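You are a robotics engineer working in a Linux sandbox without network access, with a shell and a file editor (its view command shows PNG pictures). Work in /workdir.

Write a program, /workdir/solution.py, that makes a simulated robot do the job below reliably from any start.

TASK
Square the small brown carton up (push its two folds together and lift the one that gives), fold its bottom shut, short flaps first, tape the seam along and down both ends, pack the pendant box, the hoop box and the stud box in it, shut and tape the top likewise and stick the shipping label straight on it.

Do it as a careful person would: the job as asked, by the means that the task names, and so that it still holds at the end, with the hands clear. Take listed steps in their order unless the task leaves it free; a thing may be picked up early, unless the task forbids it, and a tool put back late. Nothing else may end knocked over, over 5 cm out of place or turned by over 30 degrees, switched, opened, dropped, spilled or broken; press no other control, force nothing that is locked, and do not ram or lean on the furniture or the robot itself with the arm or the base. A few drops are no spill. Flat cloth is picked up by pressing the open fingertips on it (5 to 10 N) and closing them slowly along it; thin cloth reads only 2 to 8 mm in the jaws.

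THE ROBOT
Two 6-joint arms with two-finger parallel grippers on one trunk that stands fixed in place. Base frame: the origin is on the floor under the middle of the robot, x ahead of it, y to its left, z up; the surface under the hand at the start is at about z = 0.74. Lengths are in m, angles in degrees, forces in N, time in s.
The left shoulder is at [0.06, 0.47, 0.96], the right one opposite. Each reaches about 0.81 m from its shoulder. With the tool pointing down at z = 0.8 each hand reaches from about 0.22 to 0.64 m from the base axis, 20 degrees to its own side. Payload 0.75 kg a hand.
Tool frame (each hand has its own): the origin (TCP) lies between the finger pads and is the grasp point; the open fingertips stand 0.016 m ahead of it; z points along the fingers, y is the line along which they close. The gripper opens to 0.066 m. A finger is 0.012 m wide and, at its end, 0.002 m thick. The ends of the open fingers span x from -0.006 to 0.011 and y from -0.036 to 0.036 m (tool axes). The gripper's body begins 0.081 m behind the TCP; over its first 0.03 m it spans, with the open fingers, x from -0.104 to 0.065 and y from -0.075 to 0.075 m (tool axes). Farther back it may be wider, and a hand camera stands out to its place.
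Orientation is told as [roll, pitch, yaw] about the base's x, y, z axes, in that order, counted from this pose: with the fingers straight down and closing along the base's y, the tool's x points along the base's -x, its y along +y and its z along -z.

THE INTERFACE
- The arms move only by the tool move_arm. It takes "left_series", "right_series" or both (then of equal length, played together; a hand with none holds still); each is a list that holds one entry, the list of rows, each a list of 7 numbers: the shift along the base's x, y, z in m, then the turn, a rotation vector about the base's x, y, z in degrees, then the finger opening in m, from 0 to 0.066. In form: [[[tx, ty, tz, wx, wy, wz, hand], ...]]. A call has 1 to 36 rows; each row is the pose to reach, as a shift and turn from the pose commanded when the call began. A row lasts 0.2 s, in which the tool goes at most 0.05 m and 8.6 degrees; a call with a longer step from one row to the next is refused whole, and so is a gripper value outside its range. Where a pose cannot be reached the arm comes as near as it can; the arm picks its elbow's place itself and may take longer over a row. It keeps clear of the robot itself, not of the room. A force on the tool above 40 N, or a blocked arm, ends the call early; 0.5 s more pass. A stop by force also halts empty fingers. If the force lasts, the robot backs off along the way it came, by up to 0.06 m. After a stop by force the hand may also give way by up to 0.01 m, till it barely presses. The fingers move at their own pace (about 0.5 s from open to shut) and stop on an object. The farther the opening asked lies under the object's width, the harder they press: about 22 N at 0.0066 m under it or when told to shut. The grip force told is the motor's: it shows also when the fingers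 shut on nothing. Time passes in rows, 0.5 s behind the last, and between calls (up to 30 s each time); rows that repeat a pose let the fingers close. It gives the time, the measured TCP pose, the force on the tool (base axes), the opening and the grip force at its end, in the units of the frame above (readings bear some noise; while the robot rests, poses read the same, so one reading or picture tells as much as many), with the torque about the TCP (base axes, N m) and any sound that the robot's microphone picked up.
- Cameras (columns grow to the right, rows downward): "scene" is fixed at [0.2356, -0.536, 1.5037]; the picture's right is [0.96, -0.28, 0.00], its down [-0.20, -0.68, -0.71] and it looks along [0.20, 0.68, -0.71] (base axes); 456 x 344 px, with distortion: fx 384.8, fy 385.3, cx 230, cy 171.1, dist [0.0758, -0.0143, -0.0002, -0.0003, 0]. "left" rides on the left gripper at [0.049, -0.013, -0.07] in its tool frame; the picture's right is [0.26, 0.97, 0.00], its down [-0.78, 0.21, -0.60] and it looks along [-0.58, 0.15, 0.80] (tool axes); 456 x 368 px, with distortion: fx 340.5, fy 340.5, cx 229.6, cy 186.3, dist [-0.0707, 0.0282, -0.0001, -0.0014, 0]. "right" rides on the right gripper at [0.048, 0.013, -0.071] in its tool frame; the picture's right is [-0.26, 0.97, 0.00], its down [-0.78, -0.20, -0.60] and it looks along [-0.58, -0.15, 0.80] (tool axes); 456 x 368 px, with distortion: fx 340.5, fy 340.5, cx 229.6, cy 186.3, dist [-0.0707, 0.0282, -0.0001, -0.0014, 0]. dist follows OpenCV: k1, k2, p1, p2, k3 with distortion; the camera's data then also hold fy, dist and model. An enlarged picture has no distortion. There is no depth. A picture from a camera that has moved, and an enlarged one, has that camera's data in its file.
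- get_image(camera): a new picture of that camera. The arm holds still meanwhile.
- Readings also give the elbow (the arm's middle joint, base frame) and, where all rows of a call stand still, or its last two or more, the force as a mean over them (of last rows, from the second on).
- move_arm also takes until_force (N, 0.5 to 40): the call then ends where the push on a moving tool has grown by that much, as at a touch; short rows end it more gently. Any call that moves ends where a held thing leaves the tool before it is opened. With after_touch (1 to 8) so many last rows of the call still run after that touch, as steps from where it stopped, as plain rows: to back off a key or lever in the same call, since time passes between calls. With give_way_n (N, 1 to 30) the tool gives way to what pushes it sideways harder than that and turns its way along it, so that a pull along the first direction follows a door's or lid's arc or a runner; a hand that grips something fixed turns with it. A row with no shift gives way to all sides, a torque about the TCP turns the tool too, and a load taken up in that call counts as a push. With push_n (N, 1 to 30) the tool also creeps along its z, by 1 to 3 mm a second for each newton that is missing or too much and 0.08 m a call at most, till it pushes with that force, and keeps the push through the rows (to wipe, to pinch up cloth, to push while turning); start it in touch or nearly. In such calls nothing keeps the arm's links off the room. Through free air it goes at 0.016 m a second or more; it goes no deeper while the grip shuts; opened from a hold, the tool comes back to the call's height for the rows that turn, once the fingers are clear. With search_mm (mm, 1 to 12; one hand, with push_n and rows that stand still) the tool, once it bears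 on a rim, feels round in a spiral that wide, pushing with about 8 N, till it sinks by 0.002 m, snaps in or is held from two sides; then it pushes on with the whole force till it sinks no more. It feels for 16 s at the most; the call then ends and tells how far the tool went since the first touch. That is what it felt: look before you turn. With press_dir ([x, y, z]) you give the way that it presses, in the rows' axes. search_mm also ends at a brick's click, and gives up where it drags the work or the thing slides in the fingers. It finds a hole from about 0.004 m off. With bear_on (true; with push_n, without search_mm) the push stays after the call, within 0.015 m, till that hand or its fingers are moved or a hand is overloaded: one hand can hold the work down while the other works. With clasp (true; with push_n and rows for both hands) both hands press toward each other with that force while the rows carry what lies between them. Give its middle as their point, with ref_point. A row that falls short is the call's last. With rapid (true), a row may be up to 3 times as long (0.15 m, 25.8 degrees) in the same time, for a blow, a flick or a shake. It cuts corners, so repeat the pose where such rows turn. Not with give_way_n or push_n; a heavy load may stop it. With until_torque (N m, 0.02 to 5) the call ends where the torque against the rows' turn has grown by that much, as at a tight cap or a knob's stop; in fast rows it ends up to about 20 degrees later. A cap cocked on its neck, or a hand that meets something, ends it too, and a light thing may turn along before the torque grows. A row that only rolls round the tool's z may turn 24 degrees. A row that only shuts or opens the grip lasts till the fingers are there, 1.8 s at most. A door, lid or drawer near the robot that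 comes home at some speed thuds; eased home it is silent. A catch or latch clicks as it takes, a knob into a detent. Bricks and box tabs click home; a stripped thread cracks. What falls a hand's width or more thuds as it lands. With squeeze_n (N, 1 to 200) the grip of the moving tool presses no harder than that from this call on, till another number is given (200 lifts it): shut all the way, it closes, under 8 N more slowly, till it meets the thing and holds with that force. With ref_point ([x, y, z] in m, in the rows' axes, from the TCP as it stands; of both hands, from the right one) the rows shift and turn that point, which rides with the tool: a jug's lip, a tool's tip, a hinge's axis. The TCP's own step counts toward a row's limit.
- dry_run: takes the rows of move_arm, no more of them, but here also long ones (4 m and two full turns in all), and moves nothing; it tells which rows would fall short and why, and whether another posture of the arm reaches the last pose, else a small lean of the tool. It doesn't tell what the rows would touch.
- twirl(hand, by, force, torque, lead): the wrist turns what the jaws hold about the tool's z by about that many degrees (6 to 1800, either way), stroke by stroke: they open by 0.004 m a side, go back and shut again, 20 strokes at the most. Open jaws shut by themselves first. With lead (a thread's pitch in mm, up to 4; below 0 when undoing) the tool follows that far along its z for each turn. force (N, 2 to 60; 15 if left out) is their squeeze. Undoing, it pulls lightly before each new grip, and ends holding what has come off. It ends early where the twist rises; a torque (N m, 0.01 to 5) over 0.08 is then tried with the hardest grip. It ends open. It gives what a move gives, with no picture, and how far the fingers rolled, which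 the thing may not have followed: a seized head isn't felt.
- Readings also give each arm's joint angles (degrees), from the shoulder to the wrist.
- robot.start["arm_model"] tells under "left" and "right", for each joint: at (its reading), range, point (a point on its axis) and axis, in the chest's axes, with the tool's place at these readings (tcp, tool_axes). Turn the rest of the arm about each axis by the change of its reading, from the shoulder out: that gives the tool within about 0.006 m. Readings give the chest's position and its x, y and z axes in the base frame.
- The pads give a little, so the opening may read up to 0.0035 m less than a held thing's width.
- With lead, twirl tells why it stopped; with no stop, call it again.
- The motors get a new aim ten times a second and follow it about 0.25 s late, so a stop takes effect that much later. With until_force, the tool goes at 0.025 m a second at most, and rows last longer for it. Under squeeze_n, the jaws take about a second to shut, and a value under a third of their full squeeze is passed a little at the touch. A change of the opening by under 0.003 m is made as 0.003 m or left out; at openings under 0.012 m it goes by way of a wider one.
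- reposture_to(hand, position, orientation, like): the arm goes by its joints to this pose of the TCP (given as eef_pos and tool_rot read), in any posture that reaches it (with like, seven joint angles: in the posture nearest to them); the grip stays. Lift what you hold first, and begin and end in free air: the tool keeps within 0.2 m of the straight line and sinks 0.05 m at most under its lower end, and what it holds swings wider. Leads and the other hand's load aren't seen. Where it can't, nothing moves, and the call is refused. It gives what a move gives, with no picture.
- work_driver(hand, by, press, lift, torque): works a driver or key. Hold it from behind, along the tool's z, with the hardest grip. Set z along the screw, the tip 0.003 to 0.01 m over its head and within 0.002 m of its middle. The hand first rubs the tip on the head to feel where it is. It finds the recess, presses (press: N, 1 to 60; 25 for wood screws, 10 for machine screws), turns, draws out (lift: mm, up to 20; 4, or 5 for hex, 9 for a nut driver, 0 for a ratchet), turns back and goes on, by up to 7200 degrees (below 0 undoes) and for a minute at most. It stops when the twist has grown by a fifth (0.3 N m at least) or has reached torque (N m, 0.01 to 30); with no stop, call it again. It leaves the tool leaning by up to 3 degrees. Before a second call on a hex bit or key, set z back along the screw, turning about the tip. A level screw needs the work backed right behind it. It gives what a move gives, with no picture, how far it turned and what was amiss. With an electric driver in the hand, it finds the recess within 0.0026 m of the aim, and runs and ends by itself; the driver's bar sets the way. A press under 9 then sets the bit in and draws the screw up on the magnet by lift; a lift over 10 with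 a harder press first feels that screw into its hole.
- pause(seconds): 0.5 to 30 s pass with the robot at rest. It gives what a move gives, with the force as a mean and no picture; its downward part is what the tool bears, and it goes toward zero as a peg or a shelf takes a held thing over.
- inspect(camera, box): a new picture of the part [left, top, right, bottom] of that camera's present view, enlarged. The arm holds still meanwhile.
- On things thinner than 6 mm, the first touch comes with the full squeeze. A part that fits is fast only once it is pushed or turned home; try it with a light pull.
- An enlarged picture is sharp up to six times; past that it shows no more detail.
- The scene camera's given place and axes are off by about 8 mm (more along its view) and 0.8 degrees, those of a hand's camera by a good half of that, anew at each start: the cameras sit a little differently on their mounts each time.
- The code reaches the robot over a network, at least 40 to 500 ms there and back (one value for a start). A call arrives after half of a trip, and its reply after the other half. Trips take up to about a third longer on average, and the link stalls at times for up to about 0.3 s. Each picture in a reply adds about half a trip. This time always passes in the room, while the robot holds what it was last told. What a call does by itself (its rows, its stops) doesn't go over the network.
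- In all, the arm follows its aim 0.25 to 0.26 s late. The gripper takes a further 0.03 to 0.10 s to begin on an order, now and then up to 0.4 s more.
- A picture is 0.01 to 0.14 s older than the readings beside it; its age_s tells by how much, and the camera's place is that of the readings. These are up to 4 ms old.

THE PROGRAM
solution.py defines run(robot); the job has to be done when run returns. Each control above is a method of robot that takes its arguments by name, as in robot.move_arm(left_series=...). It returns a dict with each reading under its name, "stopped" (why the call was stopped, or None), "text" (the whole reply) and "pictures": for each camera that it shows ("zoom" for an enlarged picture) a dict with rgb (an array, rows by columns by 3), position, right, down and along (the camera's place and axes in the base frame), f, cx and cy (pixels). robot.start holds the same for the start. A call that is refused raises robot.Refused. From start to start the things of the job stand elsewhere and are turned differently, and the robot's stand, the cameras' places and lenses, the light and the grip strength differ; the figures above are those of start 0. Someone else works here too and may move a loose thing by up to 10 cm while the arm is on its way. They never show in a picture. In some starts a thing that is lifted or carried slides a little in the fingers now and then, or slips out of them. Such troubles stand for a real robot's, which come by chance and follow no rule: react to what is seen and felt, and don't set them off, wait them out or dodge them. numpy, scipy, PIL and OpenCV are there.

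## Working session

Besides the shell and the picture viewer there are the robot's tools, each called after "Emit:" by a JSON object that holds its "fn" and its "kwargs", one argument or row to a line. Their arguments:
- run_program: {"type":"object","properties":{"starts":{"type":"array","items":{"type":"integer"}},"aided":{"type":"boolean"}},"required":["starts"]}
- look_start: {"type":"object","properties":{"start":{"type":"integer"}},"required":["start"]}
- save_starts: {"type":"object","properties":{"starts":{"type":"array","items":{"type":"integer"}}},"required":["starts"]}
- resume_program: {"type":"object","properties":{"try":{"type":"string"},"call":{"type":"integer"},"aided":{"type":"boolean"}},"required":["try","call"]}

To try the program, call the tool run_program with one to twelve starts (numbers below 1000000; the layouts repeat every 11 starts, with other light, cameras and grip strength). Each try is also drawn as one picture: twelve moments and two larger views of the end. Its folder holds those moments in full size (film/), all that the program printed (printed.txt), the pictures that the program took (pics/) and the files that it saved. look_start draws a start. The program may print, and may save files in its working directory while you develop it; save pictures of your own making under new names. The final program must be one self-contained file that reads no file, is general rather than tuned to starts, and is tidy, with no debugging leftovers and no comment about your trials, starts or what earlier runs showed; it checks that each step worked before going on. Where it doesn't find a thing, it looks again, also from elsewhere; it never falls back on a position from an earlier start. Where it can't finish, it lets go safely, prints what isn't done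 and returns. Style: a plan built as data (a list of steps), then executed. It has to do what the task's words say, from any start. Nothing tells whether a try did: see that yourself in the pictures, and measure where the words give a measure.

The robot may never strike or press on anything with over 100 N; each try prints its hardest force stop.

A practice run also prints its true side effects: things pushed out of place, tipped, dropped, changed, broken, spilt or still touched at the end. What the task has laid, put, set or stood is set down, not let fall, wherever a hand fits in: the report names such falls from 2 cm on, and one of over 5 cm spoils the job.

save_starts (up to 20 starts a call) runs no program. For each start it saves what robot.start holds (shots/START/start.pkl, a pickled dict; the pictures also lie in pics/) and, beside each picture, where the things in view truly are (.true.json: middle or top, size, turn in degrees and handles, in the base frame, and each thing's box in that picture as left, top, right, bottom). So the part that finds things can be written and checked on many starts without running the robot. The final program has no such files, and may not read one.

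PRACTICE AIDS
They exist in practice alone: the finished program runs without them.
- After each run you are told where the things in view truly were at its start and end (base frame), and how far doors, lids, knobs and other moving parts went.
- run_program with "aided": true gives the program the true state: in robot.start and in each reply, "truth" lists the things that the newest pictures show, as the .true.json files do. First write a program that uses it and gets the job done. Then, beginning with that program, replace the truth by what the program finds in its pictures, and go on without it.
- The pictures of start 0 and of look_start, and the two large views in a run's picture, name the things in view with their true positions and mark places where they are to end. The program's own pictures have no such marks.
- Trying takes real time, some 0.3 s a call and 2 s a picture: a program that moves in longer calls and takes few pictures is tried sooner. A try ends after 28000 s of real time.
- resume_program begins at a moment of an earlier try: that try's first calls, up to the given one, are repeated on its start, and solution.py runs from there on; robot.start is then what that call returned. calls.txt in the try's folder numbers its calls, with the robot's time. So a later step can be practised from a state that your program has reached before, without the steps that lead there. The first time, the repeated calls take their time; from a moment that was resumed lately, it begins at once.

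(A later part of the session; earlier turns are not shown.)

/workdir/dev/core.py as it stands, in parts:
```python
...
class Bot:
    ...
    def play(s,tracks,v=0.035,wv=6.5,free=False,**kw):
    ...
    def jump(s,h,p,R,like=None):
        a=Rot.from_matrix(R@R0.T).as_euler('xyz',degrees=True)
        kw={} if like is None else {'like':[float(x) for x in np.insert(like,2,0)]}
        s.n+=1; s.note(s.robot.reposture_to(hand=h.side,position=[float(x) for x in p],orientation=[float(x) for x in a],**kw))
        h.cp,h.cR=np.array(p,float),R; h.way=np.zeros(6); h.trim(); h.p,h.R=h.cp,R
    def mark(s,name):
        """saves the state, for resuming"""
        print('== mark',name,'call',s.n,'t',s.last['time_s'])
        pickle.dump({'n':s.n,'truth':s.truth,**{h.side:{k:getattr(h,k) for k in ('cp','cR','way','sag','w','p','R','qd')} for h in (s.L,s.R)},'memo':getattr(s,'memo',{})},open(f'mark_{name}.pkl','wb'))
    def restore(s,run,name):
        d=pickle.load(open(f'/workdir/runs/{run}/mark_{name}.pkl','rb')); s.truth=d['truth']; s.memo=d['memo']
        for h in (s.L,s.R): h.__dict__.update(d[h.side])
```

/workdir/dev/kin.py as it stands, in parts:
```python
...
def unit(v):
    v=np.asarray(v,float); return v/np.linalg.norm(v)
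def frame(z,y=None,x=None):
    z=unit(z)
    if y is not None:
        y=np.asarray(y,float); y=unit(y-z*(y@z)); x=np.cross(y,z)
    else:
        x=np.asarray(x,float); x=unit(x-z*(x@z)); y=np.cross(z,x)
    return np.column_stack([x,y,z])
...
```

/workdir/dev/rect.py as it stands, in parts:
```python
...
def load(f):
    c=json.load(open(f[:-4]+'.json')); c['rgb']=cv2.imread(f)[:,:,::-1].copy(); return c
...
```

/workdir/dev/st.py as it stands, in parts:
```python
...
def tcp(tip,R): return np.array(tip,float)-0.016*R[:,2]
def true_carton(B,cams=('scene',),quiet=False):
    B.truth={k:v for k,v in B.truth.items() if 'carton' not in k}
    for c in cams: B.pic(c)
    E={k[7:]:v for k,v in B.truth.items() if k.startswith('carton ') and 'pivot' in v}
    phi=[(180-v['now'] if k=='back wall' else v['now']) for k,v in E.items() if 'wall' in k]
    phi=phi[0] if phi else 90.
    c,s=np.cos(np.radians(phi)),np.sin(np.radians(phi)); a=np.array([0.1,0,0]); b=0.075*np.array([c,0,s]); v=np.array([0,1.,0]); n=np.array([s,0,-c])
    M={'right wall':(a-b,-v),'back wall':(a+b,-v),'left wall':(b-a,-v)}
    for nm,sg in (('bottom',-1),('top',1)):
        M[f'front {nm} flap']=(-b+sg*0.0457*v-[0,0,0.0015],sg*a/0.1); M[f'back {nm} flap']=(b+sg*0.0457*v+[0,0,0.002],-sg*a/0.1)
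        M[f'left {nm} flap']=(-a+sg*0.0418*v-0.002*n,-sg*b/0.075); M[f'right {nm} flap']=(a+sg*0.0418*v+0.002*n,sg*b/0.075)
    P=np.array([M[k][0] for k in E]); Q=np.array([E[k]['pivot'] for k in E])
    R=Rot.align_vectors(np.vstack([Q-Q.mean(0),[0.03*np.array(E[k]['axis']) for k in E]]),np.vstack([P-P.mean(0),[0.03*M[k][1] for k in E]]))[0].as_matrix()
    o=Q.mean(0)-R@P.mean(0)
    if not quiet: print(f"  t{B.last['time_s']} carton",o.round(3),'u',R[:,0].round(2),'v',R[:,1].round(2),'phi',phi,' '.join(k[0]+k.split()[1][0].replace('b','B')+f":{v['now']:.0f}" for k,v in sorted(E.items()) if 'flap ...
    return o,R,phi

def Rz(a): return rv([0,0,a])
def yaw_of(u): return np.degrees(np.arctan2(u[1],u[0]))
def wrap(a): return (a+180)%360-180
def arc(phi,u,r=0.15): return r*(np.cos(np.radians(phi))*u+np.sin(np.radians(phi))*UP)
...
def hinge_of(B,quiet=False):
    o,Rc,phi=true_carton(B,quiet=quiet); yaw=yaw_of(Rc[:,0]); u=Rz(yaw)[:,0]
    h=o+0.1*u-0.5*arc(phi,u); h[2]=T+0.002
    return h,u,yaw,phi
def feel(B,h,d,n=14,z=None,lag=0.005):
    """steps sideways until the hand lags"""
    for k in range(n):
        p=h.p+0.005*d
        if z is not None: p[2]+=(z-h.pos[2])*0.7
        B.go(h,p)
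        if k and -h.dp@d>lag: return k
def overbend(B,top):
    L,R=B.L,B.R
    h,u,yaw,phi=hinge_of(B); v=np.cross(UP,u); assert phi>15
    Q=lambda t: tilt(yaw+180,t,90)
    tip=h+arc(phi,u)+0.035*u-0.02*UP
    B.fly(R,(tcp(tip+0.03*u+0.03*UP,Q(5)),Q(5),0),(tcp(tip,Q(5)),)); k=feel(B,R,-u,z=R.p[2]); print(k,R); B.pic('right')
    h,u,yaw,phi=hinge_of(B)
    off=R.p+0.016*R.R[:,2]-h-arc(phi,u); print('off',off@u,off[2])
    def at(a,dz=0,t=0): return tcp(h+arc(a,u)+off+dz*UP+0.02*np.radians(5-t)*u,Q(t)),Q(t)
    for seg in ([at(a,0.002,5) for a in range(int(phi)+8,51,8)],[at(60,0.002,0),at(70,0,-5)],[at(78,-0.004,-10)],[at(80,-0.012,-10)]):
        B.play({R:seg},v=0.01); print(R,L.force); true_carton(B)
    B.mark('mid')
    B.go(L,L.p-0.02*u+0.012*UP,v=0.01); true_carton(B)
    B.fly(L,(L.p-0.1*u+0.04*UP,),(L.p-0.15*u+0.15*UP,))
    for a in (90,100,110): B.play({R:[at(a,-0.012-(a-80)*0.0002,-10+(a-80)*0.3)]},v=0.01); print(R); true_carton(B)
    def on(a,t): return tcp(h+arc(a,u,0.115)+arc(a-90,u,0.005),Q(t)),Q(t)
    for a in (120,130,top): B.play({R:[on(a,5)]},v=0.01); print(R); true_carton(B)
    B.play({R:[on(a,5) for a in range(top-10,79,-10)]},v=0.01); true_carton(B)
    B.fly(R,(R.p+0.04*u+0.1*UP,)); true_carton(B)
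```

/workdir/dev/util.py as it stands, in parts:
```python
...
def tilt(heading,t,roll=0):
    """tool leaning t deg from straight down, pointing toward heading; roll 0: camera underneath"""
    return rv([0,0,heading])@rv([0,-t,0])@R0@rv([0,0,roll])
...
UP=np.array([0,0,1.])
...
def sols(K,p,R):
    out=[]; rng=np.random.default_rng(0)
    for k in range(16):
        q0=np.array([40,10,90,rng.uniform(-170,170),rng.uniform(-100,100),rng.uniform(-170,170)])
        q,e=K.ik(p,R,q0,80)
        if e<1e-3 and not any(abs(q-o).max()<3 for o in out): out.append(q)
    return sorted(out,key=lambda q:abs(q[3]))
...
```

View /workdir/pics/m.png

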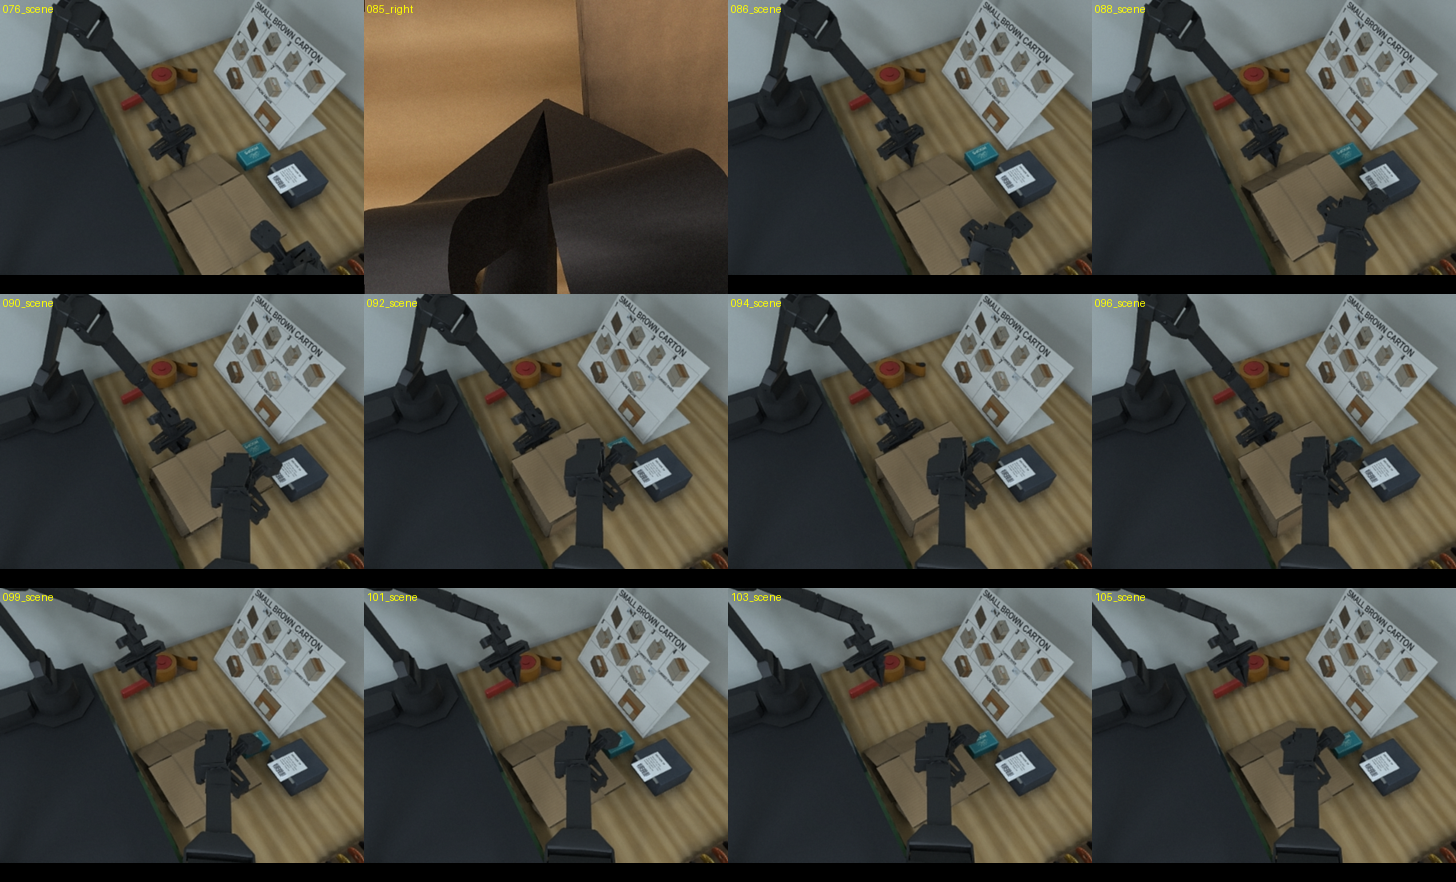

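```bash
cd /workdir
python3 - <<'E'
s=open('dev/st.py').read()
a=s.index('def overbend')
s=s[:a]+'''def overbend(B,top):
    L,R=B.L,B.R
    h,u,yaw,phi=hinge_of(B); assert phi>15
    def pose(F,t):
        Q=tilt(yaw+180,t,90); y=Q[:,1]*-np.sign(Q[:,1]@u)
        return tcp(F-0.033*y,Q),Q,0.066
    a0=18; F=h+arc(a0,u)-0.03*u+0.006*UP
    B.fly(R,pose(F+0.03*u+0.07*UP,20),pose(F+0.04*UP,20)); B.play({R:[pose(F,20)]},v=0.012); true_carton(B)
    p=R.p; k=feel(B,R,-u,z=R.p[2]); print(k,R); B.pic('right'); F=F+(R.p-p)-arc(a0,u); true_carton(B)
    def at(a,dz=0,t=20): return pose(F+arc(a,u)+dz*UP,t)
    for seg in ([at(a,0.002) for a in range(a0+8,51,8)],[at(60,0.001),at(70,0,18)],[at(78,-0.003,15)],[at(80,-0.008,12)]):
        B.play({R:seg},v=0.01); print(R,L.force); true_carton(B)
    B.mark('mid')
    B.go(L,L.p-0.02*u+0.012*UP,v=0.01); true_carton(B)
    B.fly(L,(L.p-0.1*u+0.04*UP,),(L.p-0.15*u+0.15*UP,)); true_carton(B)
    for a in (90,100,110,120,130,top): B.play({R:[at(a,np.interp(a,[100,120],[-0.008,0]),np.interp(a,[80,110],[12,4]))]},v=0.01); print(R); true_carton(B)
    B.play({R:[at(a,0.004,4) for a in range(top-10,89,-10)]},v=0.01); true_carton(B)
    B.fly(R,(R.p+0.04*u+0.1*UP,)); true_carton(B)
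'''
s=s.replace("""' '.join(k[0]+k.split()[1][0].replace('b','B')+f":{v['now']:.0f}" for k,v in sorted(E.items()) if 'flap' in k))""","""' '.join(k[0]+k.split()[1][0].replace('b','B')+f":{v['now']:.0f}" for k,v in sorted(E.items()) if 'flap' in k and abs(v['now'])>2))""").replace("'phi',phi,","'phi',round(phi,1),")
open('dev/st.py','w').write(s)
E
```

```text
(no output)
```

Emit:
{"fn": "resume_program", "kwargs": {
  "try": "028_start7",
  "call": 59,
  "aided": true
}}

```text
start 7: the program crashed; ended at 118 s after 34 calls; force stops 0; side effects: order carton back is still touched; picture: runs/030_start7/film.png
truly, at the start (base frame, m): pendant box middle [0.26, -0.044, 0.757], turned 0.0 degrees; small brown carton inside top [0.33, 0.275, 0.818], turned -90.0 degrees; hoop box middle [0.549, 0.082, 0.757], turned -180.0 degrees; stud box middle [0.413, -0.146, 0.757], turned 34.0 degrees; shipping label middle [0.563, -0.05, 0.815], turned -90.0 degrees; small brown carton right wall middle [0.37, 0.1, 0.744], turned to 2.0 degrees (shut 90.0, open 0.0); small brown carton left wall middle [0.37, 0.3, 0.748], turned to 2.0 degrees (shut 90.0, open 0.0); small brown carton back wall middle [0.37, 0.125, 0.751], turned to 178.0 degrees (shut 90.0, open 0.0); small brown carton right bottom flap middle [0.29, 0.1, 0.744], turned to -0.0 degrees (shut 90.0, open 0.0); small brown carton left top flap middle [0.45, 0.3, 0.748], turned to 0.0 degrees (shut 90.0, open 0.0); small brown carton front top flap middle [0.454, 0.275, 0.742], turned to 0.0 degrees (shut 90.0, open 0.0); small brown carton back bottom flap middle [0.286, 0.125, 0.751], turned to 0.0 degrees (shut 90.0, open 0.0); small brown carton right top flap middle [0.45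, 0.1, 0.744], turned to -0.0 degrees (shut 90.0, open 0.0); small brown carton left bottom flap middle [0.29, 0.3, 0.748], turned to 0.0 degrees (shut 90.0, open 0.0); small brown carton back top flap middle [0.454, 0.125, 0.751], turned to 0.0 degrees (shut 90.0, open 0.0); small brown carton front bottom flap middle [0.286, 0.275, 0.742], turned to 0.0 degrees (shut 90.0, open 0.0)
truly, at the end (base frame, m): small brown carton middle [0.345, 0.049, 0.742], turned -85.0 degrees; hoop box middle [0.549, 0.082, 0.757], turned -180.0 degrees; shipping label middle [0.563, -0.05, 0.815], turned -90.0 degrees; small brown carton back wall middle [0.338, 0.134, 0.869], turned to 55.7 degrees (shut 90.0, open 0.0); small brown carton right wall middle [0.35, -0.01, 0.807], turned to 124.3 degrees (shut 90.0, open 0.0); small brown carton back bottom flap middle [0.255, 0.127, 0.869], turned to 0.0 degrees (shut 90.0, open 0.0); small brown carton back top flap middle [0.422, 0.14, 0.869], turned to 0.0 degrees (shut 90.0, open 0.0); small brown carton right bottom flap middle [0.27, -0.016, 0.806], turned to 0.0 degrees (shut 90.0, open 0.0); small brown carton right top flap middle [0.43, -0.003, 0.807], turned to -0.0 degrees (shut 90.0, open 0.0); small brown carton left wall middle [0.333, 0.192, 0.805], turned to 124.3 degrees (shut 90.0, open 0.0); small brown carton front bottom flap middle [0.262, 0.042, 0.742], turned to 0.2 degrees (shut 90.0, open 0.0); small brown carton left bottom flap middle [0.254, 0.186, 0.804], turned to 0.0 degrees (shut 90.0, open 0.0); small brown carton left top flap middle [0.413, 0.199, 0.805], turned to 0.0 degrees (shut 90.0, open 0.0); red tape gun middle [0.404, 0.504, 0.769], turned 10.0 degrees; label feeder middle [0.601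, -0.05, 0.777], turned -90.0 degrees; leaflet middle [0.739, 0.28, 0.873], turned -90.0 degrees
truly, parts that move: small brown carton right wall turns from 90 (shut) to 0 (open) degrees: 2 at the start, 2 to 124.3 on the way, 124.3 at the end; small brown carton left wall turns from 90 (shut) to 0 (open) degrees: 2 at the start, 2 to 124.3 on the way, 124.3 at the end; small brown carton back wall turns from 90 (shut) to 0 (open) degrees: 178 at the start, 55.7 to 178 on the way, 55.7 at the end; small brown carton right bottom flap turns from 90 (shut) to 0 (open) degrees: -0 at the start, -0 to -0 on the way, 0 at the end; small brown carton left top flap turns from 90 (shut) to 0 (open) degrees: 0 at the start, 0 to 0 on the way, 0 at the end; small brown carton front top flap turns from 90 (shut) to 0 (open) degrees: 0 at the start, 0 to 0.1 on the way, 0.1 at the end; small brown carton back bottom flap turns from 90 (shut) to 0 (open) degrees: 0 at the start, 0 to 0 on the way, 0 at the end; small brown carton right top flap turns from 90 (shut) to 0 (open) degrees: -0 at the start, -0 to -0 on the way, -0 at the end
 7.5 -0.1 11.6] dR [ 1.4 -0.3 -0.9] F [ -4.5 -11.3   9.3] w 0.0663 [-3.5  4.7  9.9]
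  t106.8 carton [0.345 0.039 0.821] u [ 0.07 -1.    0.03] v [1.   0.07 0.  ] phi 80.5 
r [ 0.351  -0.0419  0.9095] dp [ 8.3 -2.1 11. ] dR [ 1.1 -0.6 -1.5] F [ -6.6 -13.9  10.8] w 0.066 [-2.3  5.   9.4]
  t107.9 carton [0.346 0.041 0.818] u [ 0.08 -1.    0.  ] v [ 1.    0.08 -0.  ] phi 83.7 
== mark mid call 81 t 107.9
  t109.4 carton [0.346 0.041 0.818] u [ 0.08 -1.    0.  ] v [ 1.    0.08 -0.  ] phi 84.3 
  t111.9 carton [0.346 0.042 0.818] u [ 0.08 -1.    0.  ] v [1.   0.08 0.  ] phi 84.4 
r [ 0.3481 -0.0113  0.911 ] dp [6.5 2.  8.6] dR [ 1.5 -0.6 -1.1] F [-4.2 -8.   7.1] w 0.066
  t113.4 carton [0.345 0.057 0.818] u [ 0.08 -1.   -0.  ] v [1.   0.08 0.  ] phi 95.8 
r [0.3452 0.014  0.9077] dp [4.7 0.7 6. ] dR [ 1.1 -0.5 -0.6] F [ -4.8 -10.3   4.3] w 0.066
  t114.9 carton [0.344 0.069 0.816] u [ 0.08 -1.    0.  ] v [ 1.    0.08 -0.  ] phi 105.6 
r [0.343  0.0385 0.9007] dp [ 3.6 -0.6  0.1] dR [ 0.1 -0.1 -0.4] F [ -7.2 -13.6   1.1] w 0.066
  t116.6 carton [0.343 0.081 0.811] u [ 0.08 -1.   -0.  ] v [1.   0.08 0.  ] phi 115.4 
r [0.3414 0.0586 0.8897] dp [ 3.  -4.2 -3.8] dR [-0.3  0.1 -0.3] F [ -6.8 -13.6  -0.4] w 0.066
  t118.1 carton [0.342 0.091 0.806] u [ 0.08 -1.   -0.  ] v [1.   0.08 0.  ] phi 124.3 
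Traceback (most recent call last):
  File "solution.py", line 5, in run
    overbend(B,136); B.mark('square')
    ~~~~~~~~^^^^^^^
  File "/workdir/dev/st.py", line 97, in overbend
    for a in (90,100,110,120,130,top): B.play({R:[at(a,np.interp(a,[100,120],[-0.008,0]),np.interp(a,[80,110],[12,4]))]},v=0.01); print(R); true_carton(B)
                                       ~~~~~~^^^^^^^^^^^^^^^^^^^^^^^^^^^^^^^^^^^^^^^^^^^^^^^^^^^^^^^^^^^^^^^^^^^^^^^^^^^^^^^^^^^
  File "/workdir/dev/core.py", line 61, in play
    rows={h:h.commands(dense[h]) for h in hs}
            ~~~~~~~~~~^^^^^^^^^^
  File "/workdir/dev/core.py", line 30, in commands
    if e>0.006: raise Exception(f'unreachable {s.side} {p.round(3)} z {R[:,2].round(2)} q {q.round(0)} {e:.3f}')
                ^^^^^^^^^^^^^^^^^^^^^^^^^^^^^^^^^^^^^^^^^^^^^^^^^^^^^^^^^^^^^^^^^^^^^^^^^^^^^^^^^^^^^^^^^^^^^^^^
Exception: unreachable right [0.338 0.077 0.884] z [-0.    0.07 -1.  ] q [62. 64. 18.  2. 94. 60.] 0.017
```

```bash
cd /workdir; D=$(ls -d runs/* | tail -1); head -12 $D/printed.txt | cut -c1-200
```

```text
  t86.6 carton [ 0.342 -0.016  0.776] u [ 0.04 -1.   -0.01] v [1.   0.04 0.  ] phi 25.6 
  t92.4 carton [ 0.342 -0.02   0.764] u [ 0.04 -1.   -0.  ] v [1.   0.04 0.  ] phi 15.9 
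7 r [ 0.3518 -0.1639  0.7962] dp [ 4.1 -6.8 -3.9] dR [-0.7  0.2 -0.7] F [ -6.7 -11.5   3.7] w 0.066
  t99.5 carton [ 0.343 -0.021  0.763] u [ 0.04 -1.   -0.  ] v [1.   0.04 0.  ] phi 15.4 
r [ 0.3531 -0.1156  0.8744] dp [ 7.4 -4.7  3.8] dR [ 0.  -0.3 -1. ] F [-2.6 -7.9 -0.3] w 0.066 [-3.5  3.8  9.9]
  t103.1 carton [0.345 0.004 0.803] u [ 0.06 -1.   -0.01] v [1.   0.06 0.  ] phi 51.5 
r [ 0.3507 -0.0677  0.9018] dp [ 6.9 -2.   5.9] dR [ 0.8 -0.4 -1. ] F [ -5.7 -10.3   5.9] w 0.0663 [-2.8  3.8  8.7]
  t105.2 carton [0.345 0.027 0.816] u [ 0.06 -1.    0.01] v [1.   0.06 0.  ] phi 73.0 
r [ 0.3505 -0.0454  0.9122] dp [ 7.5 -0.1 11.6] dR [ 1.4 -0.3 -0.9] F [ -4.5 -11.3   9.3] w 0.0663 [-3.5  4.7  9.9]
  t106.8 carton [0.345 0.039 0.821] u [ 0.07 -1.    0.03] v [1.   0.07 0.  ] phi 80.5 
r [ 0.351  -0.0419  0.9095] dp [ 8.3 -2.1 11. ] dR [ 1.1 -0.6 -1.5] F [ -6.6 -13.9  10.8] w 0.066 [-2.3  5.   9.4]
  t107.9 carton [0.346 0.041 0.818] u [ 0.08 -1.    0.  ] v [ 1.    0.08 -0.  ] phi 83.7 
```

```bash
cd /workdir
cat > dev/t1.py <<'E'
import sys; sys.path.insert(0,'/workdir/dev')
from st import *
S=pickle.load(open('/workdir/shots/7/start.pkl','rb'))
K={s:Kin(S,s) for s in ('left','right')}
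def path(k,poses):
    out=[]
    for q in sols(k,*poses[0]):
        Q=[q];ok=True
        for p,R in poses[1:]:
            q1,e=k.ik(p,R,Q[-1]); Q.append(q1); ok&=e<1e-3
        Q=np.array(Q); print('   ',ok,Q[0].round(0),Q[len(Q)//2].round(0),Q[-1].round(0))
if __name__=='__main__':
  u=np.array([0,-1.,0]);v=np.array([1.,0,0])
  for side,sg in (('left',1),('right',-1)):
    for up in (1,-1):
        P=[]
        for a in range(0,91,10):
            M=rv([0,a,0]); t=np.radians(15); z=sg*np.cos(t)*u+np.sin(t)*v
            Q=M@frame(z,x=-up*v); P.append((tcp(np.array([0.345,0.04,0.9])-sg*0.104*u+M@(0.015*UP),Q),Q))
        print(side,'camera up' if up>0 else 'camera down'); path(K[side],P)
    for d in (1,-1):
      for up in (1,-1):
        P=[]
        for a in range(0,181,10):
            M=rv([0,d*a,0]); t=np.radians(np.interp(a,[0,180],[10,-30])); z=sg*np.cos(t)*u-np.sin(t)*UP
            Q=M@frame(z,x=up*UP); P.append((tcp(np.array([0.345,0.04,0.9])-sg*0.104*u,Q),Q))
        print(side,'flip',d,'camera up' if up>0 else 'camera down','at first'); path(K[side],P)
E
python3 dev/t1.py
```

```text
left camera up
    False [ 27.  25. 140. -49. -80. 101.] [ 24.  20. 135. -63. -65. 162.] [ 21.  23. 127. -79. -66. 175.]
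    True [ 27.  25. 140. 131.  80. -79.] [ 24.  20. 135. 117.  65. -18.] [ 21.  23. 127. 101.  66.  31.]
left camera down
    True [ 27.  25. 140. -49. -80. -79.] [ 24.  19. 135. -63. -65. -18.] [ 21.  23. 127. -79. -66.  31.]
    False [ 27.  25. 140. 131.  80. 101.] [ 24.  19. 135. 117.  65. 162.] [ 21.  23. 127. 101.  66. 175.]
left flip 1 camera up at first
    True [  22.   24.  130.  -74.  -72. -155.] [ 25.  30. 136. -56. -82. -79.] [ 26.  13. 127. -92. -51.  47.]
    False [ 22.  24. 130. 106.  72.  25.] [ 25.  30. 136. 124.  82. 101.] [ 26.  13. 128.  88.  51. 175.]
left flip 1 camera down at first
    False [ 22.  24. 130. -74. -72.  25.] [ 25.  30. 136. -56. -82. 101.] [ 26.  13. 127. -91. -51. 175.]
    True [  22.   24.  130.  106.   72. -155.] [ 25.  30. 136. 124.  82. -79.] [ 26.  13. 127.  88.  51.  47.]
left flip -1 camera up at first
    False [  22.   24.  130.  -74.  -72. -155.] [  19.   34.  121.  -82.  -86. -175.] [  26.   13.  127.  -93.  -50. -175.]
    True [ 22.  24. 130. 106.  72.  25.] [ 19.  34. 121.  99.  86. -66.] [  26.   13.  127.   88.   51. -133.]
left flip -1 camera down at first
    True [ 22.  24. 130. -74. -72.  25.] [ 19.  34. 121. -81. -86. -66.] [  26.   13.  127.  -92.  -51. -133.]
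    False [  22.   24.  130.  106.   72. -155.] [  19.   34.  121.   99.   86. -175.] [  26.   13.  127.   87.   50. -175.]
right camera up
    False [ 41.  28. 131. -36. -73. 102.] [ 37.  24. 126. -52. -58. 163.] [ 33.  27. 119. -70. -59. 175.]
    True [ 41.  29. 131. 144.  73. -78.] [ 37.  24. 126. 128.  58. -17.] [ 33.  27. 118. 110.  59.  34.]
right camera down
    True [ 41.  28. 131. -36. -73. -78.] [ 37.  24. 126. -52. -58. -17.] [ 33.  27. 118. -70. -59.  34.]
    False [ 41.  29. 131. 144.  73. 102.] [ 37.  24. 126. 128.  58. 163.] [ 33.  27. 119. 110.  59. 175.]
right flip 1 camera up at first
    True [  34.   28.  122.  -64.  -65. -153.] [ 38.  32. 128. -44. -75. -76.] [ 38.  19. 118. -87. -43.  53.]
    False [ 34.  28. 122. 116.  65.  27.] [ 38.  32. 127. 136.  75. 104.] [ 38.  19. 118.  94.  43. 175.]
right flip 1 camera down at first
    False [ 34.  28. 122. -64. -65.  27.] [ 38.  32. 127. -44. -75. 104.] [ 38.  19. 118. -86. -43. 175.]
    True [  34.   28.  122.  116.   65. -153.] [ 38.  32. 127. 136.  75. -76.] [ 38.  19. 118.  93.  43.  53.]
right flip -1 camera up at first
    False [  34.   28.  122.  -64.  -65. -153.] [  31.   37.  113.  -72.  -80. -175.] [  38.   18.  117.  -88.  -43. -175.]
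    True [ 34.  28. 122. 116.  65.  27.] [ 31.  37. 113. 108.  80. -62.] [  38.   19.  118.   93.   43. -127.]
right flip -1 camera down at first
    True [ 34.  28. 122. -64. -65.  27.] [ 31.  37. 113. -71. -80. -63.] [  38.   19.  118.  -87.  -43. -127.]
    False [  34.   28.  122.  116.   65. -153.] [  31.   37.  113.  108.   80. -175.] [  38.   18.  117.   92.   43. -175.]
```

```bash
cd /workdir; python3 - <<'E'
s=open('dev/st.py').read()
a=s.index("    for seg in ([at(a,0.002)")
s=s[:a]+'''    B.play({R:[at(a,0.002) for a in range(a0+8,51,8)]+[at(60,0.001),at(70,0,18),at(76,-0.003,15),at(78,-0.008,12)]},v=0.01); print(R,L.force); true_carton(B)
    B.go(L,L.p-0.02*u+0.012*UP,v=0.01); B.fly(L,(L.p-0.1*u+0.04*UP,),(L.p-0.15*u+0.15*UP,))
    B.play({R:[at(a,np.interp(a,[100,120],[-0.008,0]),np.interp(a,[80,110,136],[12,10,16])) for a in (90,100,110,120,130,top)]},v=0.01); print(R); true_carton(B)
    B.play({R:[at(a,0.004,14) for a in range(top-10,89,-10)]},v=0.01)
    B.fly(R,(R.p+0.04*u+0.06*UP,),(R.p+0.2*u+0.08*UP,)); true_carton(B)
def level(R):
    """nearest frame whose axes are level or plumb"""
    k=np.argmax(abs(R[2])); M=R.copy(); M[:,k]=UP*np.sign(R[2,k]); j=(k+1)%3
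    M[:,j]=unit(M[:,j]*[1,1,0]); M[:,(k+2)%3]=np.cross(M[:,k],M[:,j]); return M
def stand_up(B,goal):
    L,R=B.L,B.R; c,M,phi=true_carton(B); u,v,n=level(M).T; t=np.radians(15)
    def both(c,A,gap):
        out={}
        for h,sg in ((L,1),(R,-1)):
            Q=A@frame(sg*np.cos(t)*u+np.sin(t)*v,x=-v); out[h]=(tcp(c+A@(0.022*n-sg*gap*u),Q),Q,0.066)
        return out
    def run(seq,**kw): B.play({h:[both(*s)[h] for s in seq] for h in (L,R)},**kw); print(L,'\\n',R)
    I=np.eye(3)
    for h in (L,R):
        p,Q,w=both(c+0.08*UP,I,0.17)[h]; B.go(h,h.p+0.05*UP,w=0.066); B.jump(h,p,Q,like=[30,25,135,135,75,-80])
    run([(c,I,0.15),(c,I,0.125)],free=True); run([(c,I,0.094)],v=0.01); true_carton(B)
    g=np.r_[goal,T+0.122]; A=lambda a: Rz(wrap(-90-yaw_of(u))*a/90)@rv(-a*u)
    run([(c+0.09*UP,I,0.094)],v=0.02); true_carton(B)
    run([((c+0.09*UP)*(1-a/90)+(g+0.045*UP)*a/90,A(a),0.094) for a in range(10,91,10)],wv=5); true_carton(B)
    run([(g-0.002*UP,A(90),0.094)],v=0.008); true_carton(B)
    run([(g,A(90),0.12)],v=0.008); run([(g+0.02*UP,A(90),0.17)],free=True); true_carton(B)
def fold_short(B,tops,rim):
    L,R=B.L,B.R; c,M,phi=true_carton(B); u=level(M)[:,0]; u=u*-np.sign(u[1])
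    def at(h,a,off=0.008):
        i=u if h is L else -u; Q=tilt(yaw_of(i),22,180); r=np.interp(a,[0,90],[0.055,0.045])
        return tcp(np.r_[c[:2],rim]-0.1*i+arc(90-a,i,r)+arc(180-a,i,off),Q),Q,0
    for h in (L,R):
        p,Q,w=at(h,0,0.05); B.go(h,h.p+0.08*UP,w=0); B.jump(h,p+0.04*UP,Q,like=[30,25,100,0,60,0])
    B.play({h:[at(h,0,0.035),at(h,0,0.02)] for h in (L,R)},free=True); a0=0
    for top in tops:
        B.play({h:[at(h,a) for a in list(range(a0,top,10))+[top]] for h in (L,R)},v=0.01); print(L,'\\n',R); true_carton(B)
        B.play({h:[at(h,a) for a in range(top-10,top-71,-10)] for h in (L,R)},v=0.01); true_carton(B); a0=top-60
'''
open('dev/st.py','w').write(s)
E
cat > solution.py <<'E'
import sys,time; sys.path.insert(0,'/workdir/dev')
from st import *
def run(robot):
    B=Bot(robot); L,R=B.L,B.R; B.restore('028_start7','open'); B.n=59
    overbend(B,136); B.mark('square')
    stand_up(B,[0.35,0.02]); B.mark('stood')
    fold_short(B,[90,115,135],0.9035); B.mark('short')
E
```

```text
(no output)
```

Emit:
{"fn": "resume_program", "kwargs": {
  "try": "028_start7",
  "call": 59,
  "aided": true
}}

```text
start 7: the program ran to its end; ended at 168 s after 58 calls; force stops 0; side effects: order carton left bottom is still touched; order carton right bottom is still touched; picture: runs/031_start7/film.png
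truly, at the start (base frame, m): pendant box middle [0.26, -0.044, 0.757], turned 0.0 degrees; small brown carton inside top [0.33, 0.275, 0.818], turned -90.0 degrees; hoop box middle [0.549, 0.082, 0.757], turned -180.0 degrees; stud box middle [0.413, -0.146, 0.757], turned 34.0 degrees; shipping label middle [0.563, -0.05, 0.815], turned -90.0 degrees; small brown carton right wall middle [0.37, 0.1, 0.744], turned to 2.0 degrees (shut 90.0, open 0.0); small brown carton left wall middle [0.37, 0.3, 0.748], turned to 2.0 degrees (shut 90.0, open 0.0); small brown carton back wall middle [0.37, 0.125, 0.751], turned to 178.0 degrees (shut 90.0, open 0.0); small brown carton right bottom flap middle [0.29, 0.1, 0.744], turned to -0.0 degrees (shut 90.0, open 0.0); small brown carton left top flap middle [0.45, 0.3, 0.748], turned to 0.0 degrees (shut 90.0, open 0.0); small brown carton front top flap middle [0.454, 0.275, 0.742], turned to 0.0 degrees (shut 90.0, open 0.0); small brown carton back bottom flap middle [0.286, 0.125, 0.751], turned to 0.0 degrees (shut 90.0, open 0.0); small brown carton right top flap middle [0.45, 0.1, 0.744], turned to -0.0 degrees (shut 90.0, open 0.0); small brown carton left bottom flap middle [0.29, 0.3, 0.748], turned to 0.0 degrees (shut 90.0, open 0.0); small brown carton back top flap middle [0.454, 0.125, 0.751], turned to 0.0 degrees (shut 90.0, open 0.0); small brown carton front bottom flap middle [0.286, 0.275, 0.742], turned to 0.0 degrees (shut 90.0, open 0.0)
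truly, at the end (base frame, m): small brown carton middle [0.255, 0.052, 0.861], turned -104.0 degrees; hoop box middle [0.549, 0.082, 0.757], turned -180.0 degrees; shipping label middle [0.563, -0.05, 0.815], turned -90.0 degrees; small brown carton right bottom flap middle [0.314, -0.036, 0.92], turned to 63.1 degrees (shut 90.0, open 0.0); small brown carton left bottom flap middle [0.345, 0.099, 0.925], turned to 55.4 degrees (shut 90.0, open 0.0); small brown carton back bottom flap middle [0.402, 0.008, 0.945], turned to 0.3 degrees (shut 90.0, open 0.0); small brown carton right wall middle [0.304, -0.069, 0.861], turned to 87.4 degrees (shut 90.0, open 0.0); small brown carton left wall middle [0.354, 0.129, 0.861], turned to 87.4 degrees (shut 90.0, open 0.0); small brown carton front bottom flap middle [0.256, 0.052, 0.945], turned to 0.3 degrees (shut 90.0, open 0.0); small brown carton back wall middle [0.403, 0.008, 0.861], turned to 92.6 degrees (shut 90.0, open 0.0); small brown carton right top flap middle [0.304, -0.069, 0.782], turned to -0.0 degrees (shut 90.0, open 0.0); small brown carton left top flap middle [0.354, 0.129, 0.782], turned to 0.0 degrees (shut 90.0, open 0.0); small brown carton back top flap middle [0.403, 0.008, 0.778], turned to 0.1 degrees (shut 90.0, open 0.0); small brown carton front top flap middle [0.256, 0.052, 0.778], turned to 1.4 degrees (shut 90.0, open 0.0); label feeder middle [0.601, -0.05, 0.777], turned -90.0 degrees; black fan pendant middle [0.505, -0.315, 0.77], turned -90.0 degrees
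truly, parts that move: small brown carton right wall turns from 90 (shut) to 0 (open) degrees: 2 at the start, 2 to 135 on the way, 87.4 at the end; small brown carton left wall turns from 90 (shut) to 0 (open) degrees: 2 at the start, 2 to 135 on the way, 87.4 at the end; small brown carton back wall turns from 90 (shut) to 0 (open) degrees: 178 at the start, 45 to 178 on the way, 92.6 at the end; small brown carton right bottom flap turns from 90 (shut) to 0 (open) degrees: -0 at the start, -0 to 96.9 on the way, 63.1 at the end; small brown carton left top flap turns from 90 (shut) to 0 (open) degrees: 0 at the start, 0 to 0 on the way, 0 at the end; small brown carton front top flap turns from 90 (shut) to 0 (open) degrees: 0 at the start, -1.1 to 2.3 on the way, 1.4 at the end; small brown carton back bottom flap turns from 90 (shut) to 0 (open) degrees: 0 at the start, 0 to 0.7 on the way, 0.3 at the end; small brown carton right top flap turns from 90 (shut) to 0 (open) degrees: -0 at the start, -0 to -0 on the way, -0 at the end
.5] w 0.0658 
 r [ 0.3578 -0.064   0.9239] dp [ 6.1 -9.4 -5.4] dR [-0.6  0.6 -0.9] F [ 5.5 -2.9 -7.5] w 0.0658
  t132.4 carton [0.354 0.069 0.903] u [ 0.02 -1.   -0.02] v [ 1.    0.02 -0.02] phi 90.1 
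l [0.3726 0.1356 0.9023] dp [ 0.6  6.1 -8.8] dR [ 1.   0.5 -0.2] F [-6.3  3.   3.4] w 0.066 
 r [ 0.3704 -0.0927  0.9084] dp [-1.6 -3.2 -2.7] dR [-0.4  0.2 -0.1] F [-6.8 -4.2  1.6] w 0.066
  t138.8 carton [0.342 0.032 0.878] u [-0.33 -0.93 -0.19] v [-0.02  0.2  -0.98] phi 111.5 
l [0.3728 0.1356 0.8573] dp [ 0.8  6.1 -6.8] dR [ 0.2  0.8 -0.1] F [-3.7  3.   5. ] w 0.066 
 r [ 0.3724 -0.0922  0.8639] dp [ 0.4 -2.7 -0.2] dR [ 0.2 -0.1 -0.2] F [-5.3 -3.4  4.7] w 0.066
  t140.9 carton [0.342 0.027 0.861] u [-0.3  -0.95 -0.  ] v [-0.  0. -1.] phi 109.9 
l [0.3673 0.1594 0.8597] dp [-4.7  3.9 -6.4] dR [ 0.3  1.  -0.8] F [ 4.8 -3.5 -5.8] w 0.066 
 r [ 0.3684 -0.1165  0.8641] dp [-3.6 -1.  -2. ] dR [-0.  -0.   0.4] F [ 6.1  4.2 -6.4] w 0.066
l [0.3677 0.2098 0.8821] dp [-4.3  4.3 -4. ] dR [ 0.1  1.  -0.2] F [ 4.8 -1.5 -5.7] w 0.066 
 r [ 0.3698 -0.1676  0.8856] dp [-2.2 -2.1 -0.5] dR [-0.1  0.   0.4] F [ 5.3  2.5 -5.7] w 0.066
  t143.6 carton [0.334 0.031 0.861] u [-0.24 -0.97 -0.  ] v [-0.  0. -1.] phi 91.5 
== mark stood call 99 t 143.6
  t143.6 carton [0.334 0.031 0.861] u [-0.24 -0.97 -0.  ] v [-0.  0. -1.] phi 91.5 
l [0.3524 0.0881 0.9286] dp [ 4.1 -2.3  2.3] dR [-0.6 -0.5  0.7] F [ 1.9 -0.1  6.1] w 0.0 
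 r [ 0.3223 -0.0282  0.9334] dp [ 3.4 -0.2  7.1] dR [ 0.8 -0.5 -0.6] F [ 2.1 -0.4  6.7] w 0.0
  t155.5 carton [0.332 0.033 0.861] u [-0.24 -0.97 -0.  ] v [-0.  0. -1.] phi 90.3 ft:2 lB:73 rB:79
  t157.8 carton [0.33  0.032 0.861] u [-0.24 -0.97 -0.  ] v [-0.  0. -1.] phi 88.7 lB:36 rB:39
l [0.3497 0.0842 0.9175] dp [ 1.2 -7.  10.9] dR [-1.6 -0.1  0.7] F [ 1.2  0.2 18.2] w 0.0 
 r [ 0.3252 -0.027   0.918 ] dp [ 6.5  1.8 11.4] dR [ 1.5 -1.4 -0.3] F [ 2.2  1.6 12. ] w 0.0
  t160.7 carton [0.332 0.031 0.861] u [-0.24 -0.97 -0.  ] v [-0.  0. -1.] phi 88.8 lB:84 rB:97
  t163.0 carton [0.33  0.029 0.861] u [-0.24 -0.97 -0.  ] v [-0.  0. -1.] phi 87.3 lB:43 rB:50
l [0.3505 0.0836 0.9191] dp [  0.4 -14.1  26.9] dR [-3.2 -0.1  2. ] F [ 3.5 -3.8 31.3] w 0.0 
 r [ 0.327  -0.0261  0.9175] dp [ 9.9  9.2 25.3] dR [ 3.3 -3.3  0.6] F [ 4.5  8.4 17.6] w 0.0
  t165.7 carton [0.333 0.03  0.861] u [-0.25 -0.97 -0.  ] v [ 0.  0. -1.] phi 87.5 bt:2 lB:82 rB:96
  t168.0 carton [0.329 0.03  0.861] u [-0.25 -0.97 -0.  ] v [-0.  0. -1.] phi 87.4 lB:56 rB:63
== mark short call 117 t 168.0
```

```bash
cd /workdir; D=$(ls -d runs/* | tail -1); head -32 $D/printed.txt | cut -c1-170
```

```text
  t86.6 carton [ 0.342 -0.016  0.776] u [ 0.04 -1.   -0.01] v [1.   0.04 0.  ] phi 25.6 
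  t92.4 carton [ 0.342 -0.02   0.764] u [ 0.04 -1.   -0.  ] v [1.   0.04 0.  ] phi 15.9 
7 r [ 0.3518 -0.1638  0.796 ] dp [ 4.1 -6.7 -4.6] dR [-0.8  0.3 -0.6] F [ -7.  -11.6   4.6] w 0.066
  t99.5 carton [ 0.343 -0.021  0.763] u [ 0.04 -1.   -0.  ] v [1.   0.04 0.  ] phi 15.2 
r [ 0.3516 -0.043   0.9092] dp [ 8.7  1.9 11.2] dR [ 1.2 -1.  -1.6] F [ -5.5 -10.6   9.7] w 0.066 [-2.7  4.8  9.5]
  t104.8 carton [0.347 0.04  0.818] u [ 0.08 -1.    0.  ] v [1.   0.08 0.  ] phi 83.3 
r [0.3416 0.0943 0.8703] dp [4.5 0.7 9.3] dR [ 0.6 -0.6 -0.8] F [ -8.5 -17.7   9. ] w 0.066
  t112.9 carton [0.343 0.128 0.796] u [ 0.09 -1.    0.  ] v [ 1.    0.09 -0.  ] phi 135.0 
  t118.5 carton [0.346 0.055 0.817] u [ 0.09 -1.   -0.  ] v [ 1.    0.09 -0.  ] phi 79.6 
== mark square call 82 t 118.5
  t118.5 carton [0.346 0.055 0.817] u [ 0.09 -1.   -0.  ] v [ 1.    0.09 -0.  ] phi 79.6 
l [0.3292 0.1939 0.8389] dp [ 0.2 -0.4 -0.4] dR [0.4 0.1 0.5] F [-2.9  1.3 -2.8] w 0.066 
 r [ 0.3553 -0.0875  0.833 ] dp [ 0.8 -2.1 -6.3] dR [-0.7  0.5 -0.6] F [-3.7 -3.6  5.3] w 0.066
l [0.3445 0.1772 0.838 ] dp [12.7 13.8 -1.3] dR [-0.3  0.7  2.8] F [-2.5 12.9 -3.8] w 0.066 
 r [ 0.3605 -0.0636  0.8388] dp [ 8.8 -9.  -0.5] dR [-0.1  0.2 -1.3] F [ -5.8 -14.2   7.7] w 0.066
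  t130.5 carton [0.357 0.069 0.818] u [ 0.03 -1.   -0.  ] v [1.   0.03 0.  ] phi 88.4 
l [0.3412 0.1759 0.9225] dp [ 9.4 12.5 -6.8] dR [0.2 1.2 2.2] F [ 3.5  5.6 -7.5] w 0.0658 
 r [ 0.3578 -0.064   0.9239] dp [ 6.1 -9.4 -5.4] dR [-0.6  0.6 -0.9] F [ 5.5 -2.9 -7.5] w 0.0658
  t132.4 carton [0.354 0.069 0.903] u [ 0.02 -1.   -0.02] v [ 1.    0.02 -0.02] phi 90.1 
l [0.3726 0.1356 0.9023] dp [ 0.6  6.1 -8.8] dR [ 1.   0.5 -0.2] F [-6.3  3.   3.4] w 0.066 
 r [ 0.3704 -0.0927  0.9084] dp [-1.6 -3.2 -2.7] dR [-0.4  0.2 -0.1] F [-6.8 -4.2  1.6] w 0.066
  t138.8 carton [0.342 0.032 0.878] u [-0.33 -0.93 -0.19] v [-0.02  0.2  -0.98] phi 111.5 
l [0.3728 0.1356 0.8573] dp [ 0.8  6.1 -6.8] dR [ 0.2  0.8 -0.1] F [-3.7  3.   5. ] w 0.066 
 r [ 0.3724 -0.0922  0.8639] dp [ 0.4 -2.7 -0.2] dR [ 0.2 -0.1 -0.2] F [-5.3 -3.4  4.7] w 0.066
  t140.9 carton [0.342 0.027 0.861] u [-0.3  -0.95 -0.  ] v [-0.  0. -1.] phi 109.9 
l [0.3673 0.1594 0.8597] dp [-4.7  3.9 -6.4] dR [ 0.3  1.  -0.8] F [ 4.8 -3.5 -5.8] w 0.066 
 r [ 0.3684 -0.1165  0.8641] dp [-3.6 -1.  -2. ] dR [-0.  -0.   0.4] F [ 6.1  4.2 -6.4] w 0.066
l [0.3677 0.2098 0.8821] dp [-4.3  4.3 -4. ] dR [ 0.1  1.  -0.2] F [ 4.8 -1.5 -5.7] w 0.066 
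 r [ 0.3698 -0.1676  0.8856] dp [-2.2 -2.1 -0.5] dR [-0.1  0.   0.4] F [ 5.3  2.5 -5.7] w 0.066
  t143.6 carton [0.334 0.031 0.861] u [-0.24 -0.97 -0.  ] v [-0.  0. -1.] phi 91.5 
== mark stood call 99 t 143.6
  t143.6 carton [0.334 0.031 0.861] u [-0.24 -0.97 -0.  ] v [-0.  0. -1.] phi 91.5 
```

View /workdir/runs/031_start7/film.png

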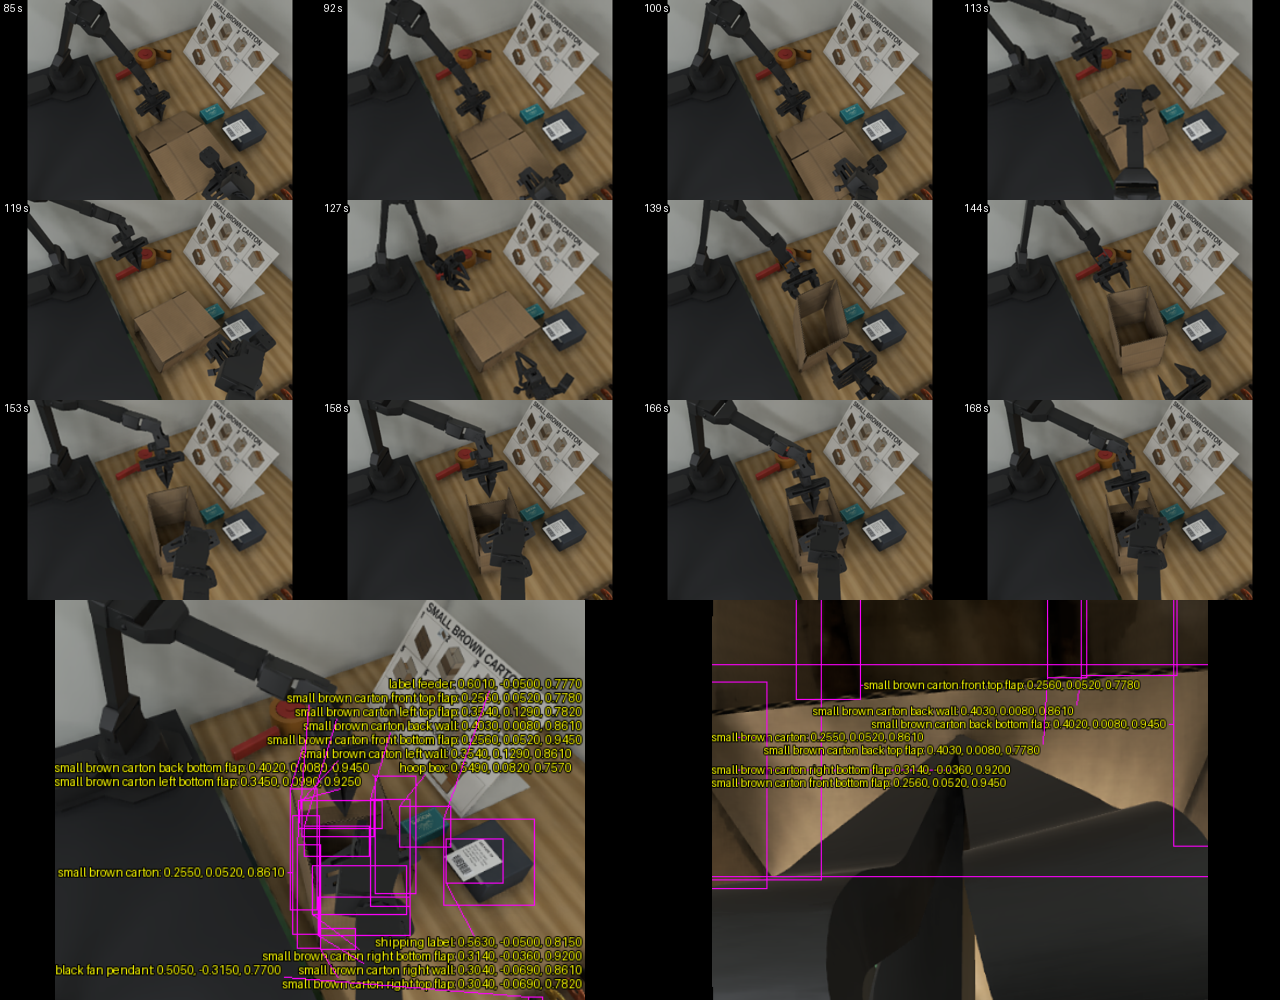

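```bash
cd /workdir
cat > solution.py <<'E'
import sys,time; sys.path.insert(0,'/workdir/dev')
from st import *
def run(robot):
    B=Bot(robot); L,R=B.L,B.R; B.restore('031_start7','stood'); B.n=99
    rim=0.9035
    c,M,phi=true_carton(B); u=level(M)[:,0]; u=u*-np.sign(u[1])
    def at(h,a,off=0.004):
        i=u if h is L else -u; Q=tilt(yaw_of(i),38,180); r=np.interp(a,[0,90],[0.05,0.04])
        return tcp(np.r_[c[:2],rim]-0.1*i+arc(90-a,i,r)+arc(180-a,i,off),Q),Q,0
    for h in (L,R):
        p,Q,w=at(h,0,0.05); B.go(h,h.p+0.08*UP,w=0); B.jump(h,p+0.04*UP,Q,like=[30,25,100,0,60,0])
    B.play({h:[at(h,0,0.035),at(h,0,0.02)] for h in (L,R)},free=True); a0=0
    for top,hold in ((100,0),(100,0),(100,10),(100,30),(100,60),(130,10)):
        B.play({h:[at(h,a) for a in list(range(a0,top,10))+[top]] for h in (L,R)},v=0.015); print(top,hold,L.dp,R.dp,L.force,R.force); true_carton(B)
        while hold>0: robot.pause(seconds=min(hold,30)); hold-=30; B.n+=1
        B.play({h:[at(h,a) for a in range(top-10,29,-10)] for h in (L,R)},v=0.015); true_carton(B); a0=40
    robot.pause(seconds=30); true_carton(B)
E
```

```text
(no output)
```

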